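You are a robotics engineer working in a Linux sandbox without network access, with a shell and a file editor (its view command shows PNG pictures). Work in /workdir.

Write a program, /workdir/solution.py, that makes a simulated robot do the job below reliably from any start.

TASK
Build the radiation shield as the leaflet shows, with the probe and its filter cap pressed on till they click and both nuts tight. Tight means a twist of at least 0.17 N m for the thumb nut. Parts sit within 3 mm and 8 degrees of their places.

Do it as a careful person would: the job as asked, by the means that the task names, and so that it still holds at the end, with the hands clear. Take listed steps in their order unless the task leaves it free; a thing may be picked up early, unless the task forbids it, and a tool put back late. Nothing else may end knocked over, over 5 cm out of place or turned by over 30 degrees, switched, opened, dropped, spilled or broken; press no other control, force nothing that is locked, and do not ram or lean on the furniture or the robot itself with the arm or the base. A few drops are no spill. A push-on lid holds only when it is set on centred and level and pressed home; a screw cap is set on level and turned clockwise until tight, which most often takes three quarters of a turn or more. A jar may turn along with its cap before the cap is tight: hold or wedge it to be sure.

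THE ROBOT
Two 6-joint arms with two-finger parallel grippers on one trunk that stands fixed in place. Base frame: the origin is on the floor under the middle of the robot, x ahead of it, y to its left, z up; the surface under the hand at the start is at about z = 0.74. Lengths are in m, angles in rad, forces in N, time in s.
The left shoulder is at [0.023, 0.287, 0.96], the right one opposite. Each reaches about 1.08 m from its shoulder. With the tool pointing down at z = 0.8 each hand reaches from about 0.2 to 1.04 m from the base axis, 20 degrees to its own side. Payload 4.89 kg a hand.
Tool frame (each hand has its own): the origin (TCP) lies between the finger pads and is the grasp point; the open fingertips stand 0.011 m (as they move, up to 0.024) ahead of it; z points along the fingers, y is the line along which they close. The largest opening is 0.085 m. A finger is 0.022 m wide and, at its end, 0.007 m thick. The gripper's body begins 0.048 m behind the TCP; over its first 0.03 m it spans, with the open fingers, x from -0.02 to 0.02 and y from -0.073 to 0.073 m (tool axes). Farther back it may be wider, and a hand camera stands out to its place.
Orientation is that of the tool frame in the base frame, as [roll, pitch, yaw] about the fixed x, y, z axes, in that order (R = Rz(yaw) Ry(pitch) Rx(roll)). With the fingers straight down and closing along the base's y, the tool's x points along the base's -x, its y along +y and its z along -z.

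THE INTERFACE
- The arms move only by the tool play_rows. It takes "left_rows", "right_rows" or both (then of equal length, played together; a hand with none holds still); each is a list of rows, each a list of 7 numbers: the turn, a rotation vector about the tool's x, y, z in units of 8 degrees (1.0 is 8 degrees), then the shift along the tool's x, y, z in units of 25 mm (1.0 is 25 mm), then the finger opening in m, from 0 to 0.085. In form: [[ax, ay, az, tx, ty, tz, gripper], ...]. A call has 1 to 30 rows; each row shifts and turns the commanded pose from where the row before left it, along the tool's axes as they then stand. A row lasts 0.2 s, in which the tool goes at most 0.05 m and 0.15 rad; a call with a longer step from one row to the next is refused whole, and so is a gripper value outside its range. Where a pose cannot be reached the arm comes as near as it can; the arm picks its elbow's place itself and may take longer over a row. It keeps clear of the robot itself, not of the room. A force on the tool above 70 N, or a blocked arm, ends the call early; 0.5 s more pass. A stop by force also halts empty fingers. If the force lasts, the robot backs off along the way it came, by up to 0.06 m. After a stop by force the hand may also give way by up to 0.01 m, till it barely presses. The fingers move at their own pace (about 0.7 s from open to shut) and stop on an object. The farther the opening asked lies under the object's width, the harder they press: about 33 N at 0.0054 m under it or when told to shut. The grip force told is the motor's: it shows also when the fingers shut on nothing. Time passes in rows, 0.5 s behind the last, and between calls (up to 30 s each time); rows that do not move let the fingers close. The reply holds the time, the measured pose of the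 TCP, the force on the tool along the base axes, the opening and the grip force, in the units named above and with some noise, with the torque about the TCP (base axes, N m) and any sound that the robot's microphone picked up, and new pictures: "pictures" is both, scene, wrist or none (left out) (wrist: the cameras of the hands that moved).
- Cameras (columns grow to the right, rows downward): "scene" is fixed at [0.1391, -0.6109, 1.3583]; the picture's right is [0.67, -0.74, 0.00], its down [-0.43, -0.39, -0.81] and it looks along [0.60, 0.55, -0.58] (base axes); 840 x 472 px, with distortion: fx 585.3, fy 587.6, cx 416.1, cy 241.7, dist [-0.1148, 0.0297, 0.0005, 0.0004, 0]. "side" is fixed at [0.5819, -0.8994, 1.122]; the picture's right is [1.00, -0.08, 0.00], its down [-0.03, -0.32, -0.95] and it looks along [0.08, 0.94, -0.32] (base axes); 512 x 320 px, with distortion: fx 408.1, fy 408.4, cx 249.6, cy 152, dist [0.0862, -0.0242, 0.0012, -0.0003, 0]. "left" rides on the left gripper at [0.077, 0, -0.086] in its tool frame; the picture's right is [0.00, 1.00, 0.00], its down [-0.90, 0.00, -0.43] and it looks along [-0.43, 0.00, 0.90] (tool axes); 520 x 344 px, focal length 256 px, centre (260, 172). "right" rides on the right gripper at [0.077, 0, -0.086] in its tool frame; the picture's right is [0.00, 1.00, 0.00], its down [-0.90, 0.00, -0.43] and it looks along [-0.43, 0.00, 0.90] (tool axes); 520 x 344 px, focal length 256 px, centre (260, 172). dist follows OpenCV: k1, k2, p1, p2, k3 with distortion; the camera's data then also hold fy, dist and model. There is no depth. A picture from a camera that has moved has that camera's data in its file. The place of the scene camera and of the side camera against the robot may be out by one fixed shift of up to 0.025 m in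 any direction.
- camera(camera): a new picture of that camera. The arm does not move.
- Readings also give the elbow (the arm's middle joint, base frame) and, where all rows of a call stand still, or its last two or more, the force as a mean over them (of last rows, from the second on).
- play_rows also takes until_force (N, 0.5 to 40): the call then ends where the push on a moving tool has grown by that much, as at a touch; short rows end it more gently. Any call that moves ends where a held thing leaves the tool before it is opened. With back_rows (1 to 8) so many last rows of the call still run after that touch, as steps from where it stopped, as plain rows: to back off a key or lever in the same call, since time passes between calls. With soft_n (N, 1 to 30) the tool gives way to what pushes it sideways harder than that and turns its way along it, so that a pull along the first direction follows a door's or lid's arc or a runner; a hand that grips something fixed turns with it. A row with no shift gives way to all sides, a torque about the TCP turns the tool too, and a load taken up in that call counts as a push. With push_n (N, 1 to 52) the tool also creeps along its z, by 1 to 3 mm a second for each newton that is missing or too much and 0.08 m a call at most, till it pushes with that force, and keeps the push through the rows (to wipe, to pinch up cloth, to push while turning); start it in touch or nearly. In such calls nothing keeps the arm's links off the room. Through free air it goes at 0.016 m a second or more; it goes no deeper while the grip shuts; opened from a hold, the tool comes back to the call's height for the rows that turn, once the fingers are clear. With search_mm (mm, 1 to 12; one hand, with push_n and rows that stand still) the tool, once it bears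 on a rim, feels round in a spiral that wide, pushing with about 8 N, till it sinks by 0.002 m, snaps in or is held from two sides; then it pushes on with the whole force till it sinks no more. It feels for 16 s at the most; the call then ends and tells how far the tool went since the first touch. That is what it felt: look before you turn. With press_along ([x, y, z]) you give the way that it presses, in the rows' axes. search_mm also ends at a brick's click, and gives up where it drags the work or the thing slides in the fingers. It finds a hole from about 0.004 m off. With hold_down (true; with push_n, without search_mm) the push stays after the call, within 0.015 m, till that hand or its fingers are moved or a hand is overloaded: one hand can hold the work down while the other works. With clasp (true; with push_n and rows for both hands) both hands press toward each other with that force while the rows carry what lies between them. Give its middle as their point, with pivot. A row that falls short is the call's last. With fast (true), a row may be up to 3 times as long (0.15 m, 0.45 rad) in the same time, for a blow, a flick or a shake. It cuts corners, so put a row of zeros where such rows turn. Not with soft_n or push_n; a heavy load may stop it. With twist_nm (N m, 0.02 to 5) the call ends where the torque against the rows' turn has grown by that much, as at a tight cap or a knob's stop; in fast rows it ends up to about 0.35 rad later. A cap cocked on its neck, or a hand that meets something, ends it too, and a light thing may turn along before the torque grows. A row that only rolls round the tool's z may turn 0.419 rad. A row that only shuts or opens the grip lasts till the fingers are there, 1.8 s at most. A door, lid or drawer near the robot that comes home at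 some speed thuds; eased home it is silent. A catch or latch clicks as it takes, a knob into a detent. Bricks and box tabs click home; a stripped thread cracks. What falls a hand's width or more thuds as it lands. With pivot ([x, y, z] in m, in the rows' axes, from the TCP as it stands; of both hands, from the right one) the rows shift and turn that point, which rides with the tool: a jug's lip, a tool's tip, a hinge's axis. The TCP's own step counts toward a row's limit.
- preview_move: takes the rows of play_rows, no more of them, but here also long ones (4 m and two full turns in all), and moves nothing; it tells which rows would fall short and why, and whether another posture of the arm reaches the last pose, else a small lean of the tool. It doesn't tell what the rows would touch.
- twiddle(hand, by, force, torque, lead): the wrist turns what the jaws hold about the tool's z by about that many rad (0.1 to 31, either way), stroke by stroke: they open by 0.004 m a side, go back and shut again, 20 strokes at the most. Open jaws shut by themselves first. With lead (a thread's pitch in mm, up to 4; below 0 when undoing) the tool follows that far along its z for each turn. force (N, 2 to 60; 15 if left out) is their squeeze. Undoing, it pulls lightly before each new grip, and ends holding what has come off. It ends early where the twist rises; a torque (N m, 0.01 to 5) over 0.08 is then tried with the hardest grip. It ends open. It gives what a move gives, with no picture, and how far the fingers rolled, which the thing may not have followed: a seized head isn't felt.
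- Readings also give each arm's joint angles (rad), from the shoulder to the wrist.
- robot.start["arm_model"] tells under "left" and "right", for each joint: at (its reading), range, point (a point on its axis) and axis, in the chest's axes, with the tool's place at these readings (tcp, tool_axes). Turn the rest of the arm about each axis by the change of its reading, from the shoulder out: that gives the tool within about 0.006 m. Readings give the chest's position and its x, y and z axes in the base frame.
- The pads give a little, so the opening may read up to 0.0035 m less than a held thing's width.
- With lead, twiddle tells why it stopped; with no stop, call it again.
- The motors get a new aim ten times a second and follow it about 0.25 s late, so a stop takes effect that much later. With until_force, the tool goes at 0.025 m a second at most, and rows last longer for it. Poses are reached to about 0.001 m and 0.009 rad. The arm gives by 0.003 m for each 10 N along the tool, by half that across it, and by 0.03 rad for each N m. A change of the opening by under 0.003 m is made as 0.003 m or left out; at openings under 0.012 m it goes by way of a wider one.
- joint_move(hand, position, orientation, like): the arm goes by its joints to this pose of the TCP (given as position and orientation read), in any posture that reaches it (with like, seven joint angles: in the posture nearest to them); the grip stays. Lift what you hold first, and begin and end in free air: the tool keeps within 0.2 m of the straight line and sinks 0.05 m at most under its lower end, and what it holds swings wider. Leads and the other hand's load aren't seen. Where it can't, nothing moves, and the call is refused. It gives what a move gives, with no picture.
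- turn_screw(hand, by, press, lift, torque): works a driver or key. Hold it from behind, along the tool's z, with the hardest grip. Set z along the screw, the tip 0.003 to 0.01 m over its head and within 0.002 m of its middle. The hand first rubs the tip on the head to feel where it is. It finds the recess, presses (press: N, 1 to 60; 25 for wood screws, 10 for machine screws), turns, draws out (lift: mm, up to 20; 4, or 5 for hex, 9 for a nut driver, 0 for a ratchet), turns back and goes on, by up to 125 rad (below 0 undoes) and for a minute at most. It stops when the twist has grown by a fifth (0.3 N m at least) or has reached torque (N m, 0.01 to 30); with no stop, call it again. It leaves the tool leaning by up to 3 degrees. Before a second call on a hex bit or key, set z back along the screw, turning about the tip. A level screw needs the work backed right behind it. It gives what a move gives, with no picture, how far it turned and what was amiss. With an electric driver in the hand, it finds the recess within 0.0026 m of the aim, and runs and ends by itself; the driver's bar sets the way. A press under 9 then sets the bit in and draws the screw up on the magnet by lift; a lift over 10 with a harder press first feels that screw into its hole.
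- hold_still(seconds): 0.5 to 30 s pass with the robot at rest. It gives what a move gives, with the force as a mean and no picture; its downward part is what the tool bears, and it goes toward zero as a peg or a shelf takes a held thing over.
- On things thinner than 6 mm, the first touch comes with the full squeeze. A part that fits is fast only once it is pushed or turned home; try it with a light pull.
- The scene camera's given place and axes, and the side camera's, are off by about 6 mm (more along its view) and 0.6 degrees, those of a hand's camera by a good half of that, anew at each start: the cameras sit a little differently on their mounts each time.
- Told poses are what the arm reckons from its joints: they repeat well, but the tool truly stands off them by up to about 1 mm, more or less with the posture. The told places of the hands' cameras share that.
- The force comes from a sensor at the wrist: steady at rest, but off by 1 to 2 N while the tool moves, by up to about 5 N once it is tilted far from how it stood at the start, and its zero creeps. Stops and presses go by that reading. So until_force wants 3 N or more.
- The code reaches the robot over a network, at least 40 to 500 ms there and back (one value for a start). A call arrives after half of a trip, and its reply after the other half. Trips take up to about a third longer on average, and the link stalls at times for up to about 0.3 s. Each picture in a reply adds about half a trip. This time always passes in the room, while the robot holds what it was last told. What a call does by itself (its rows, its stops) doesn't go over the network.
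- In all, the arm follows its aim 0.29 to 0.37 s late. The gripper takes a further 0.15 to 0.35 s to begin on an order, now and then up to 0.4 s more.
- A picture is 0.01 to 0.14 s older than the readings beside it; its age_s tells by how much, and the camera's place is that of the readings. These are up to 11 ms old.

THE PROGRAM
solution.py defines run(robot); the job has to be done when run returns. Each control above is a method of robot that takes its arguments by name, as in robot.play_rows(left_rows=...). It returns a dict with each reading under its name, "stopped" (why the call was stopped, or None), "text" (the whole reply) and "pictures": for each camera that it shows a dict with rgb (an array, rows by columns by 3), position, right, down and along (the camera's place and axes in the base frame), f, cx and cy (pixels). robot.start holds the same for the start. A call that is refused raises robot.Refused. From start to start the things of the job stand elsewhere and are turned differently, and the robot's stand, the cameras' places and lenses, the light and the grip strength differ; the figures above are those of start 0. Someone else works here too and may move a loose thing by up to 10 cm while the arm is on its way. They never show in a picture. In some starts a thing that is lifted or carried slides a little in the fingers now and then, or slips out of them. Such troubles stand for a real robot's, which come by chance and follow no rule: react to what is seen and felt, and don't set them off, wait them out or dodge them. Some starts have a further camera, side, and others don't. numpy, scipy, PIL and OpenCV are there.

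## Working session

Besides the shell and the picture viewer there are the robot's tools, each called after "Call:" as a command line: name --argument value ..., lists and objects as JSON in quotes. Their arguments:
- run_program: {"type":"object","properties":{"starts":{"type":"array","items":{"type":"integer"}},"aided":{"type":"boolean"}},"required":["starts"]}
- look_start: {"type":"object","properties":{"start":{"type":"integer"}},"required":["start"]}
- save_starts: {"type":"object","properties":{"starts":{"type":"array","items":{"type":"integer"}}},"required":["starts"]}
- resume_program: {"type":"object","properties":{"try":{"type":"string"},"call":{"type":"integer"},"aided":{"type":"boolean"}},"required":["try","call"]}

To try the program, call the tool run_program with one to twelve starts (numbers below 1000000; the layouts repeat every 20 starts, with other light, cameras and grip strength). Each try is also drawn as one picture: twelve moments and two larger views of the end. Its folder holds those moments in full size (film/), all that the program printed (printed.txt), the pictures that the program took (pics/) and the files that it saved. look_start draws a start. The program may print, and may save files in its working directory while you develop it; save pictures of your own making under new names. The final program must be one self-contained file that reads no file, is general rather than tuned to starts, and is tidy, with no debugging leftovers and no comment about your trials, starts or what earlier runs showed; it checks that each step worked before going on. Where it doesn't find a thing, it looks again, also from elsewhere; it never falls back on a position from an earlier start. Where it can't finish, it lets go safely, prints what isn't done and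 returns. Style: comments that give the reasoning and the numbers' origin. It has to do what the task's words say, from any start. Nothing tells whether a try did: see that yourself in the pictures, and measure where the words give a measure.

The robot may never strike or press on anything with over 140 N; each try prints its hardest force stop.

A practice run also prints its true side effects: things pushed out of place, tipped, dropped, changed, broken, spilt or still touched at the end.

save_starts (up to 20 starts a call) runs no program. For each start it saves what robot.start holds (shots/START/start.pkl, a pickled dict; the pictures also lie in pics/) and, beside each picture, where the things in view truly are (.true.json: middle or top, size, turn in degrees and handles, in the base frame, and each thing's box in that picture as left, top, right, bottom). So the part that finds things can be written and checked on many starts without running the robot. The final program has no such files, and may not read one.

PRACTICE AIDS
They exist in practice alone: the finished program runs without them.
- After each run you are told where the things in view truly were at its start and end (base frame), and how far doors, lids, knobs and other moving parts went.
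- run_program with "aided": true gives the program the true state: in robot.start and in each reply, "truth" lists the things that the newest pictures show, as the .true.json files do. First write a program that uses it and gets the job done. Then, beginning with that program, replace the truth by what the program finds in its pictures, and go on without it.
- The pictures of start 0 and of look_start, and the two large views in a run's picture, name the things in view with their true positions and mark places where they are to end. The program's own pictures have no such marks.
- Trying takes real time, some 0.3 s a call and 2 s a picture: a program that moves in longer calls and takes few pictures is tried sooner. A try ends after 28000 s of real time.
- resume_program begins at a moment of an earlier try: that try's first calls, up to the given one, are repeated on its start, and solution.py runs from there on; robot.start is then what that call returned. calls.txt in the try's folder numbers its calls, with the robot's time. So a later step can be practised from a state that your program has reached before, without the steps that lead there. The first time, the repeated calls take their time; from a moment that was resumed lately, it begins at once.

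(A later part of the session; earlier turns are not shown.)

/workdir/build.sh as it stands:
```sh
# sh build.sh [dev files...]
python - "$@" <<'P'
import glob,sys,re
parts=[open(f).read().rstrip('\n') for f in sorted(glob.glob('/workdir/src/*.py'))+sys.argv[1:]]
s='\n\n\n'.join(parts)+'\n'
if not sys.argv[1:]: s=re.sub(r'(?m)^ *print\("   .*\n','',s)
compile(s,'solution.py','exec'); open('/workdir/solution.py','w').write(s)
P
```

```bash
cd /workdir && cat src/60_plans.py src/70_robot.py; cat dev/log.py dev/hooks.py
```

```text
# ---------------------------------------------------------------------------------------------
# Planning grips and ways
# ---------------------------------------------------------------------------------------------

def box_points(boxes, spacing):
    """Points all over the faces of boxes."""
    points = []
    for low, high in boxes:
        steps = [np.linspace(a, b, int((b - a) / spacing) + 2) for a, b in zip(low, high)]
        grid = np.stack(np.meshgrid(*steps), -1).reshape(-1, 3)
        points.append(grid[((grid == low) | (grid == high)).any(1)])
    return np.vstack(points)


@functools.lru_cache(maxsize=None)
def finger_points(*openings):
    return np.vstack([box_points(gripper_boxes(w)[[0, 1, 4, 5]], 3 * MM) for w in openings])


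@functools.lru_cache(maxsize=None)
def body_points(opening):
    """The links and palm, the camera, the connector opposite, and the round body behind them."""
    fittings = np.array([((30, -24, -125), (100, 24, -78)), ((-60, -18, -130), (-30, 18, -85))])
    barrel = [0.039 * circle(0.039, 0.01) - back * UP for back in np.arange(0.095, 0.25, 0.015)]
    return np.vstack([box_points([*gripper_boxes(opening)[[2, 3, 6, 7]], *fittings * MM], 0.01),
                      *barrel])


# The underside of a ball that holds a joint of the wrist; the forearm's end is the stoutest.
JOINT = 0.066 * np.vstack([np.cos(a) * circle(np.cos(a), 0.4) - np.sin(a) * UP
                           for a in np.linspace(0, np.pi / 2, 5)])


class Room:
    """The free room over the bench, without the thing that is being handled."""

    def __init__(self, bench, without=None):
        self.bench = bench
        self.heights = {0: bench.heights(thing for thing in bench.things if thing is not without)}

    def gap(self, points, margin):
        """How far the points stand over all that lies within the margin (mm) to their sides."""
        if margin not in self.heights:
            self.heights[margin] = grown(self.heights[0], margin)
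        return (points[:, 2] - self.heights[margin][self.bench.cells(points)]).min()

    def arm_gap(self, arm, pose, opening, margin):
        joints = arm.wrist(pose.p, pose.z)[1]
        forearm = joints[2] + 0.12 * unit(arm.shoulder + 0.15 * UP - joints[2])
        balls = np.linspace(joints, [*joints[1:], forearm], 3, False).reshape(-1, 1, 3) + JOINT
        return self.gap(np.vstack([pose(body_points(opening)), *balls]), margin)

    def admits(self, arm, pose, width, opening, margin):
        """Whether the hand has room at the pose to open and close between two widths."""
        return (self.gap(pose(finger_points(width, opening)), margin) > 1.5 * MM
                and arm.reaches(pose) and self.arm_gap(arm, pose, opening, 6) > 5 * MM)

    def headroom(self, arm, pose, load=None):
        """How far the hand and its load are over the least height for quick moves."""
        width = round(arm.width, 3)
        points = [finger_points(width)] + ([load.pose(load.shape.skin(6 * MM))] if load else [])
        points = pose(np.vstack(points))
        # Someone may have laid a thing where the mat was bare.
        return min(self.gap(points, 15), points[:, 2].min() - MAT - 0.01,
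                   self.arm_gap(arm, pose, width, 15)) - 0.02

    def route(self, arm, goal, load=None):
        """Poses that take the hand up, over all that is in its way, and down to the goal."""
        # Close to its own shoulder the arm cannot pass, so it may have to swing wide.
        middle = (arm.aim.p + goal.p) / 2
        outward = bearing(middle - arm.shoulder)
        wide = Pose([*(arm.shoulder + 0.48 * heading(outward))[:2], middle[2] + 0.04],
                    tool_axes(outward))
        ways = [arm.path(arm.aim, goal), arm.path(arm.aim, wide) + arm.path(wide, goal)]
        way = [arm.aim] + min(ways, key=lambda way: sum(not arm.reaches(pose) for pose in way))
        needs = [max(pose.p[2] - self.headroom(arm, pose, load)
                     for pose in [a] + arm.path(a, b, 0.015, 0.07)) for a, b in zip(way, way[1:])]
        # A load is carried low and at half speed, so that it doesn't tumble far if it slips.
        heights, step = [pose.p[2] for pose in way], (0.022, 0.12) if load else (0.049, 0.148)
        if load:
            heights[1:-1] = [pose.p[2] * (not arm.reaches(Pose([*pose.p[:2], need], pose.R)))
                             for pose, need in zip(way[1:-1], needs)]
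        levels = np.max([heights, [0] + needs, needs + [0]], axis=0)
        levels = np.minimum(np.maximum.accumulate(levels), np.maximum.accumulate(levels[::-1])[::-1])
        way = [Pose([*pose.p[:2], level], pose.R) for pose, level in zip(way, levels)]
        # The arm follows late and would cut the two corners, so each takes a row of its own.
        way = [arm.aim, way[0], *way, way[-1], goal]
        return [pose for a, b in zip(way, way[1:]) for pose in arm.path(a, b, *step)]


# Where a part may go: its possible poses, the height over them at which it meets its rod or socket,
# and how far over them it may be let go, to slide the rest of the way.
Seat = collections.namedtuple("Seat", "poses entry slide", defaults=(0.0, 0.0))


def spun(pose, count):
    return [pose @ Pose(R=turn(a * UP)) for a in np.linspace(0, 2 * np.pi, count, False)]


def grips(thing):
    """The ways to take a thing, each as its cost, the tool's pose and the width between the pads.

    A grip is the better, the more of the wall lies within the pads and the less the hand tilts.
    """
    offset, width, low, high = SKIRT if thing.shape is ROOF and thing.overturned else thing.shape.wall
    axis = thing.pose.z
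    if abs(axis[2]) > 0.9 or thing.shape in DISCS:
        closings = [(pose.R[:, 0], width) for pose in spun(thing.pose, 24)]
        down = axis if thing.overturned else -axis
    else:
        closings = [(side * unit(cross(UP, axis)), width) for side in (-1, 1)]
        closings += [(side * axis, thing.shape.height) for side in (-1, 1) if abs(axis[2]) < 0.25]
        down = -UP
    tilts = [0] if thing.shape in DISCS else [0, -15, 15, -25, 25, -35, 35, -45, 45]
    for (y, span), tilt in itertools.product(closings, tilts):
        z = turn(tilt * DEG * y) @ unit(down - (down @ y) * y)
        axes = np.stack([cross(y, z), y, z], axis=1)
        by_ends = abs(y @ axis) > 0.5
        wall = np.linspace(low - high, high - low, 9)[:, None] / 2 * axis @ axes
        centre = thing.middle if by_ends else thing.pose((low + high) / 2 * UP)
        # A plate held between its holes shows one of them to the camera, and takes pushes evenly.
        awkward = 0.5 * by_ends + (abs(y @ thing.pose.R[:, 1]) if offset else 0)
        for aside, depth in itertools.product([0] if offset else [0, -3, 3, -6, 6], range(12)):
            shift = np.array([aside, 0, -depth]) * MM
            within = np.minimum(-(wall + shift)[:, 2], 11 * MM - abs(wall + shift)[:, 0])
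            hold = np.clip(within / (2.5 * MM), 0, 1).mean()
            cost = 3 * (1 - hold) ** 2 + 0.04 * abs(aside) + 0.01 * abs(tilt) + 0.02 * depth + awkward
            for out in {-offset, offset} if hold > 0.25 else ():
                place = centre + out * y - axes @ shift - fingertip(span) * z
                yield cost, Pose(place, axes), span


# How snugly the fingers may go in: the gap at each pad, the margin (mm) round them, and the cost.
SNUGNESS = ((5 * MM, 4, 0), (4 * MM, 2, 0.6), (2.5 * MM, 1, 1.5))

# How far each pad draws back to let a thing go.
RELEASE = 4 * MM

# A relay is the plan by which the other hand takes the thing over at the goal.
Plan = collections.namedtuple("Plan", "arm thing pick width opening seat goal drop relay",
                              defaults=[None])


def handy_goals(arm, pick, grip, seat):
    """The seat's poses that the arm can give to a thing held so, each with the cost of its turns."""
    for goal in seat.poses:
        tool = goal @ grip
        if tool.z[2] < -0.2 and arm.reaches(tool.shifted((seat.entry + 0.04) * UP)):
            swivel = abs(arm.roll(tool) - arm.roll(pick)) + 2 * angle_between(tool.z, pick.z)
            yield 0.1 * (swivel + abs(arm.roll(tool))), goal


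def placings(room, arm, grip, width, seat, goals):
    """Those of the goals at which the hand has room: cost, goal, and the height to let go at."""
    for cost, goal in goals:
        drops = np.linspace(seat.slide, 0, int(seat.slide / (2.5 * MM)) + 1)
        drops = list(itertools.takewhile(lambda drop: room.admits(
            arm, (goal @ grip).shifted(drop * UP), width, width + 2 * RELEASE, 2), drops))
        if drops:
            yield cost + 20 * drops[-1], goal, drops[-1]


@functools.lru_cache(maxsize=4)
def ranked_grips(arm, thing):
    ranks = [(cost + 0.05 * abs(arm.roll(pick)), pick, width) for cost, pick, width in grips(thing)]
    return sorted([(cost + extra, pick, width, width + 2 * gap, margin)
                   for cost, pick, width in ranks for gap, margin, extra in SNUGNESS],
                  key=lambda option: option[0])


def make_plan(room, arm, thing, seat, wanted=lambda pick: True):
    """The best way for the arm to take the thing to the seat in one go, if there is any."""
    goals, misfits, hopeless = {}, collections.Counter(), set()
    for _, pick, width, opening, margin in ranked_grips(arm, thing):
        # Grips with the same attitude differ by millimetres, so a few stand for all of them.
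        attitude = pick.R.tobytes()
        if attitude not in goals:
            goals[attitude] = list(handy_goals(arm, pick, thing.pose.inverse() @ pick, seat))
        if (goals[attitude] and misfits[attitude] < 12 and pick not in hopeless and wanted(pick)
                and room.admits(arm, pick, width, opening, margin)
                and arm.reaches(pick.shifted(0.06 * UP))):
            grip = thing.pose.inverse() @ pick
            if ways := list(placings(room, arm, grip, width, seat, goals[attitude])):
                _, goal, drop = min(ways, key=lambda way: way[0])
                return Plan(arm, thing, pick, width, opening, seat, goal, drop)
            misfits[attitude] += 1
            hopeless.add(pick)
    return None


def free_spots(room, shape):
    """The places on the mat that are farthest from everything else, if they can take the shape."""
    room_round = cv2.distanceTransform(np.uint8(abs(room.heights[0] - MAT) < MM), cv2.DIST_L2, 5)
    cells = peaks(room_round, max(30, shape.radius / MM + 6), 80)
    return [room.bench.place(cell) for cell in itertools.islice(cells, 4)]


def nearest_first(arms, thing):
    return sorted(arms, key=lambda arm: norm(arm.shoulder - thing.middle))


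def plan_straight(room, arms, thing, seat):
    plans = (make_plan(room, arm, thing, seat) for arm in nearest_first(arms, thing))
    return next(filter(None, plans), None)


def plan_aside(room, arms, thing):
    """A plan to lay the thing, the same way up, where there is more room."""
    lean = angle_between(thing.pose.z, UP) / DEG
    lean = min(RESTING_LEANS.get(thing.shape, [0]), key=lambda rest: abs(rest - lean))
    poses = [resting(thing.shape, spot, lean * DEG, 0).pose for spot in free_spots(room, thing.shape)]
    # The turn about its own axis is kept, and with it the side that the hand comes from.
    twist = turn(-bearing(thing.pose.R[2] * (-1, -1, 1)) * UP)
    return plan_straight(room, arms, thing, Seat(
        [(pose @ Pose(R=twist)).turned(turn(spin * UP), pose.p)
         for pose in poses for spin in np.arange(0, 360, 45) * DEG]))


def plan_turning(room, arms, thing, seat):
    """A plan to lay the thing down anew, so that it can be taken to its seat from there."""
    for spot, lean, spin in itertools.product(free_spots(room, thing.shape), (90, 0, 60),
                                              (90, 270, 0, 180, 45, 135, 225, 315)):
        if lean in RESTING_LEANS.get(thing.shape, [0]):
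            there = resting(thing.shape, spot, lean * DEG, spin * DEG)
            rest = Seat(spun(there.pose, 24), slide=5 * MM)
            plan = make_plan(room, nearest_first(arms, thing)[0], thing, rest)
            if plan and plan_straight(room, arms, there, seat):
                return plan
    return None


def plan_handover(room, arms, disc):
    """A plan to right an overturned disc: the other hand takes it by its top and lays it down."""
    rest = Seat([pose for spot in free_spots(room, disc.shape) for pose in spun(Pose(spot), 8)])
    giver, taker = nearest_first(arms, disc)
    # Hands that face each other squarely would have their wrists straight, so they meet at a slant.
    for ahead, slant in itertools.product((0.45, 0.4, 0.5), (50, 130)):
        axes = tool_axes(giver.inward * slant * DEG, 77 * DEG)
        plan = make_plan(room, giver, disc, Seat(spun(Pose((ahead, 0, 1.06), axes), 12)))
        if plan:
            side = plan.goal.R @ (disc.pose.local(plan.pick.p) * (1, 1, 0))
            relay = make_plan(room, taker, Thing(disc.shape, plan.goal), rest, lambda pick: (
                disc.shape is ROOF or (pick.p - plan.goal.p) @ unit(side) < -0.03))
            if relay:
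                return plan._replace(relay=relay)
    return None


def plans(bench, arms, things, seat):
    """Plans, or None for each try, that bring one of the things nearer to the seat."""
    rooms = functools.lru_cache(maxsize=None)(lambda thing: Room(bench, thing))
    for thing in things:
        yield plan_straight(rooms(thing), arms, thing, seat)
    for thing in things:
        if thing.shape in DISCS and thing.overturned:
            yield plan_handover(rooms(thing), arms, thing)
        elif aside := plan_aside(rooms(thing), arms, thing):
            yield plan_turning(rooms(thing), arms, thing, seat) or aside
    # What is hemmed in is freed by laying a neighbour aside, but only one that is part of the kit.
    for thing in things:
        for neighbour in sorted(bench.loose, key=lambda other: spacing(thing, other)):
            if neighbour is not thing and neighbour.shape is not RING:
                if spacing(thing, neighbour) < 0.03:
                    yield plan_aside(rooms(neighbour), arms, neighbour)


def spacing(one, other):
    """The gap between two things, seen from above."""
    a, b = (thing.pose(thing.shape.skin(6 * MM))[:, :2] for thing in (one, other))
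    return norm(a[:, None] - b).min()
# ---------------------------------------------------------------------------------------------
# Looking and moving about the bench
# ---------------------------------------------------------------------------------------------

# Where each hand looks to survey its half of the bench: ahead of and beside the mat's middle, and
# the hand's turn. Pictures from 0.3 m span 0.6 by 0.3 m, so that each spot shows in three or more.
SURVEY = ((-0.06, 0.1, 0), (-0.06, 0.24, -40), (-0.06, 0.38, 40), (-0.06, 0.36, -40),
          (0.11, 0.36, -40), (0.11, 0.38, 40), (0.11, 0.24, -40), (0.11, 0.1, 0))


class Workshop:
    """The two arms and what they know of the bench."""

    def __init__(self, robot):
        self.robot = robot
        self.arms = [Arm(robot, "left"), Arm(robot, "right")]
        self.bench = None
        self.surveys = 0

    def make_way(self, arm):
        for other in self.arms:
            if other is not arm and norm(other.aim.p - other.parked.p) > 0.02:
                other.play(self.route(other, other.parked))

    def travel(self, arm, goal, load=None):
        """Takes the hand to the goal with the other one out of its way, and gives its view there."""
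        self.make_way(arm)
        for _ in range(3):
            arm.play(self.route(arm, goal, load) + [goal] * 2, pictures="wrist")
            if norm(arm.pose.p - goal.p) < 4 * MM and arm.side in arm.reply["pictures"]:
                return View(arm)
        arm.shunned.append(goal)
        raise Trouble("a pose was out of reach")

    def route(self, arm, goal, load=None):
        if self.bench is None:
            return arm.path(arm.aim, goal)
        return Room(self.bench).route(arm, goal, load)

    def look(self, arm, point, facing, slant, distance):
        """A view of the point along a line that slants from the vertical, or as near as can be."""
        room, poses = Room(self.bench), []
        for (flatter, farther), turned, tilt in itertools.product(
                ((1, 1), (0.7, 1.2), (0.3, 1.4)), np.arange(-90, 91, 30) * DEG, (0, 20 * DEG)):
            sight = np.sin(flatter * slant) * heading(facing) - np.cos(flatter * slant) * UP
            axes = tool_axes(facing + turned, tilt)
            pose = Pose(point - farther * distance * sight - axes @ arm.mount.p, axes)
            right, down, along = sight @ axes @ arm.mount.R
            # The fingers fill the picture's lower third.
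            if (abs(right) < 0.62 * along and -0.4 * along < down < 0.08 * along
                    and arm.reaches(pose) and room.headroom(arm, pose) > 0):
                poses.append((10 * farther + tilt + abs(arm.roll(pose) - arm.roll(arm.aim)), pose))
        return [self.travel(arm, pose) for _, pose in sorted(poses, key=lambda p: p[0])[:1]]

    def sweep(self, centre):
        """Views of the whole bench. Each sweep looks from other places than the one before."""
        views, turning = [], (-1) ** self.surveys
        self.surveys += 1
        for arm in self.arms:
            arm.opening = WIDEST
            for ahead, aside, facing in SURVEY:
                axes = tool_axes(-arm.inward * turning * facing * DEG)
                pose = arm.looking_at(centre + (ahead, -arm.inward * aside, 0), 0.3, axes)
                if arm.reaches(pose):
                    views.append(self.travel(arm, pose))
        return views

    def spot_mat(self):
        """The rough middle of the green mat, seen from high up and near the robot."""
        points = []
        for arm in self.arms:
            arm.move(Pose((0.36, -0.22 * arm.inward, 1.12), tool_axes(0)), rest=2, pictures="wrist")
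            view = View(arm)
            green = cv2.erode(view.layer("green") & view.free, np.ones((7, 7)))
            rays = view.rays(np.argwhere(green)[:, ::-1])
            points.append(view.camera.p + rays * (MAT - view.camera.p[2]) / rays[:, 2:])
        if sum(map(len, points)) < 3000:
            raise Trouble("the mat was not found")
        return np.percentile(np.vstack(points), (0.3, 99.7), axis=0).mean(0)

    def circle_base(self, arm, base):
        """Close views from right over the base with the wrist at all its turns, and two slanted."""
        poses = [arm.rolled(base.pose((ROD_LENGTH + 0.05) * UP), -UP, roll * DEG)
                 for roll in range(-150, 151, 60)]
        outward = bearing(base.pose.p - arm.shoulder)
        poses += [arm.looking_at(base.middle, 0.25, tool_axes(outward + aside * DEG, 22 * DEG))
                  for aside in (-40, 40)]
        arm.move(poses[2].shifted(0.05 * UP))
        return [self.travel(arm, pose) for pose in poses if arm.reaches(pose)]

    def calibrate(self, bench, views):
        """Finds how each camera sits on its hand, and makes both arms agree on the base's place."""
        bases = []
        for arm in self.arms:
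            own = [view for view in views if view.arm is arm]
            base = Thing(BASE, Pose([*bench.base.pose.p[:2], BASE_TOP],
                                    turn(bearing(bench.base.pose.R[:, 0]) * UP)))
            discs = list(filter(None, (bench.identify_disc(d, own) for d in bench.spot_discs(own))))
            fit([base] + discs, own, (6, 5, 4, 3, 2, 2, 1.5, 1.5),
                [SLIDING] + [LEANING] * len(discs), arms=[arm])
            bases.append(base.pose.p)
        for arm, place in zip(self.arms, bases):
            arm.bias = np.mean(bases, axis=0) - place
        for view in views:
            view.place_camera()
        bench.base.pose = Pose(np.mean(bases, axis=0), base.pose.R)

    def explore(self):
        """Finds the mat, the base, the fixtures and the kit."""
        bench = Bench(self.spot_mat())
        views = self.sweep(bench.mat.p)
        # The big discs can be matched even while the cameras' places are still some mm out.
        for arm in self.arms:
            own = [view for view in views if view.arm is arm]
            fit(bench.spot_discs(own), own, (8, 6, 4, 3, 2, 1.5), LEANING, arms=[arm])
        bench.find_base(views, bench.find_mat(views))
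        for arm in reversed(self.arms):
            self.make_way(arm)
            views += self.circle_base(arm, bench.base)
        self.calibrate(bench, views)
        if support(bench.base, views) < 0.25:
            raise Trouble("the base was not found")
        bench.find_mat(views)
        bench.chart_fixtures(views)
        bench.find_loose(views, bench.mat.p, 1)
        self.bench = bench

    def survey(self):
        self.bench.find_loose(self.sweep(self.bench.mat.p), self.bench.mat.p, 1)

    def inspect(self, thing):
        """Looks closely at a thing and its neighbours, lists them anew, and gives the views."""
        arm, point = nearest_first(self.arms, thing)[0], thing.middle
        outward, distance = bearing(point - arm.shoulder), 0.155 + thing.shape.radius
        arm.opening = WIDEST
        # Which end is which shows only from the ends.
        lying = abs(thing.pose.z[2]) < 0.9
        facings = bearing(thing.pose.z) + np.r_[0, np.pi] if lying else outward + np.r_[-1.05, 1.05]
        views = [view for facing in facings
                 for view in self.look(arm, point, facing, 30 * DEG, distance)]
        if len(views) < 2:
            views += self.look(arm, point, outward + np.pi, 20 * DEG, distance)
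        if len(views) >= 2:
            self.bench.find_loose(views, point, 0.05 + thing.shape.radius)
        return views
import pickle as _pk, time as _time, traceback as _tb
np.set_printoptions(precision=4,suppress=True,linewidth=200)
class Logged:
    def __init__(s,robot):
        s._r=robot; s._f=open('log.pkl','wb'); s._t=_time.time(); _pk.dump(('start',{},robot.start,0),s._f); s._n=1; s._now=0; s._last=0
    def __getattr__(s,n):
        a=getattr(s._r,n)
        if n in('start','Refused'): return a
        def f(**kw):
            r=a(**kw); _pk.dump((n,kw,r,_time.time()-s._t),s._f); s._f.flush(); s._last=s._n; s._n+=1; s._now=r.get('time',s._now)
            for l in r['text'].split('\n'):
                if 'heard' in l or 'out of reach' in l or 'leant' in l: dev('   #%d'%s._last,l[:110])
            return r
        return f
    def note(s,*a): _pk.dump(('note',{},a,_time.time()-s._t),s._f); s._f.flush(); s._n+=1
import builtins as _bi
_out=open('dev.txt','w'); _R=[None]
def _now():
    return _R[0]._now if _R[0] else 0
def dev(*a): _bi.print('%4.0f'%_now(),*a,file=_out,flush=True)
def print(*a):
    dev(*a)
    if not str(a[0]).startswith('  '): _bi.print(' '.join(map(str,a))[:120])
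def _plain(x):
    if isinstance(x,Pose): return ('Pose',x.p,x.R)
    if isinstance(x,Thing): return ('Thing',x.shape.name,x.pose.p,x.pose.R)
    if isinstance(x,Arm): return ('Arm',x.side)
    if isinstance(x,View): return ('View',x.index)
    if isinstance(x,Shape): return ('Shape',x.name)
    if hasattr(x,'_asdict'): return {k:_plain(v) for k,v in x._asdict().items()}
    if isinstance(x,(list,tuple)): return [_plain(v) for v in x]
    if isinstance(x,(int,float,str,np.ndarray,np.generic,type(None))): return x
    return str(type(x))
_vi=View.__init__
def _vinit(s,arm): _vi(s,arm); s.index=_R[0]._last
View.__init__=_vinit
def _desc(p):
    g=p.thing.pose.inverse()@p.pick; tool=p.goal@g; o,w,lo,hi=p.thing.shape.wall; c=p.pick.local(p.thing.pose((lo+hi)/2*UP))
    return '%s %s at %s lean %d t%d>%d az%d x%d d%.0f g%.0f dr%.0f'%(p.thing.shape.name,p.arm.side,(p.thing.middle/MM).round(0),angle_between(p.thing.pose.z,UP)/DEG+.5,np.arcsin(-p.pick.R[2,0])/DEG,np.arcsin(-tool.R[2,0])/DEG,bearing(-tool.R[:,0])/DEG,round(c[0]/MM),(fingertip(p.width)-c[2])/MM,(p.opening-p.width)/2/MM,p.drop/MM)
def _hook(cls,name):
    f=getattr(cls,name,None)
    if f is None: return
    def g(s,*a,**k):
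        before=_plain(a); i0=_R[0]._n; r=None
        if name=='pick': dev('PICK',_desc(a[0]))
        try:
            r=f(s,*a,**k); return r
        finally:
            b=s.bench
            st=dict(name=name,i0=i0,before=before,after=_plain(a),result=_plain(r),things=_plain([b.base,b.built,b.loose]) if b else None,cal={x.side:(x.mount.p,x.mount.R,x.bias) for x in s.arms})
            if name=='explore' and b:
                st['bench']=dict(corner=b.corner,mat=_plain(b.mat),mat_half=b.mat_half,fixed=b.fixed,open=b.open)
                dev('explored',[sum(t.shape is k for t in b.loose) for k in (SPACER,PLATE,ROOF,PROBE,CAP,NUT,RING)],(b.base.pose.p/MM).round(1),[(x.bias/MM).round(1) for x in s.arms])
            _R[0].note(name,st)
    setattr(cls,name,g)
for _n in ('explore','survey','inspect','pick','sight','insert','is_home','press','tap','tighten','lay_down','hand_over'): _hook(Job,_n)
_run=run
def run(robot):
    _R[0]=Logged(robot); t0=_time.time()
    try: _run(_R[0])
    except Exception: dev(_tb.format_exc()); _bi.print(_tb.format_exc()[-500:])
    print('end sim %.0f real %.0f cpu %.0f'%(_now(),_time.time()-t0,_time.process_time()))
```

View /workdir/v/a.png

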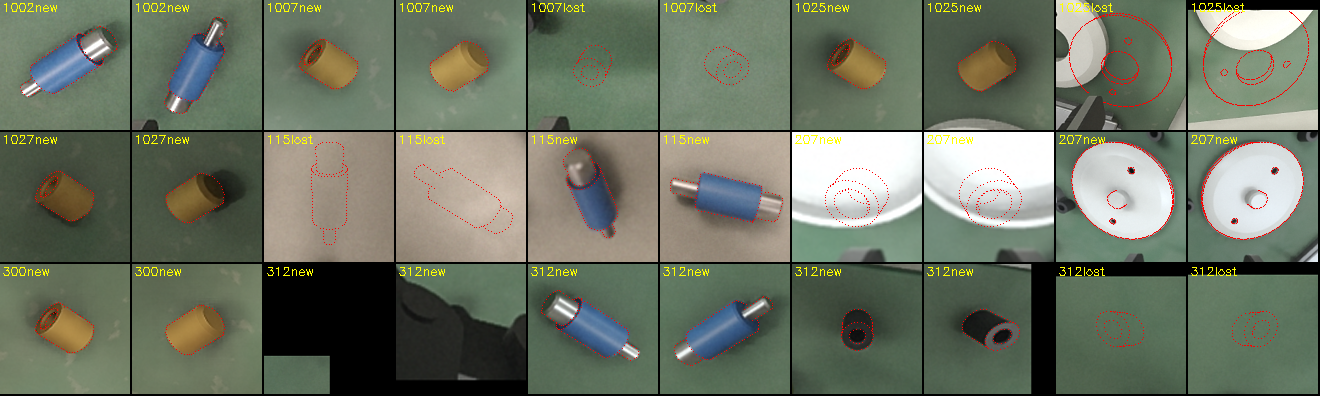

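```bash
cd /workdir && sh build.sh dev/log.py dev/hooks.py && wc -l solution.py && python -c "import solution" && awk 'length>100 {print FILENAME": "FNR": "length}' src/*.py && ls runs | tail -15 && du -sh runs && df -h . | tail -1
```

```text
1847 solution.py
src/40_views.py: 139: 104
src/50_bench.py: 144: 103
src/50_bench.py: 164: 104
src/50_bench.py: 178: 106
src/50_bench.py: 231: 101
src/50_bench.py: 248: 101
src/50_bench.py: 270: 101
src/50_bench.py: 285: 101
src/50_bench.py: 336: 101
src/60_plans.py: 84: 101
src/60_plans.py: 105: 102
src/60_plans.py: 127: 102
src/60_plans.py: 145: 101
src/60_plans.py: 211: 102
src/70_robot.py: 26: 101
src/80_job.py: 64: 101
src/80_job.py: 103: 108
src/80_job.py: 128: 255
src/80_job.py: 138: 188
src/80_job.py: 154: 114
src/80_job.py: 178: 183
src/80_job.py: 197: 130
src/80_job.py: 252: 233
src/80_job.py: 310: 102
src/80_job.py: 319: 117
015_start202
015_start207
015_start218
018_start1002
018_start1007
018_start1025
018_start1027
018_start110
018_start113
018_start114
018_start115
018_start118
018_start207
018_start300
018_start312
6.7G	runs
/dev/vda        252G  8.4G   73G  11% /
```

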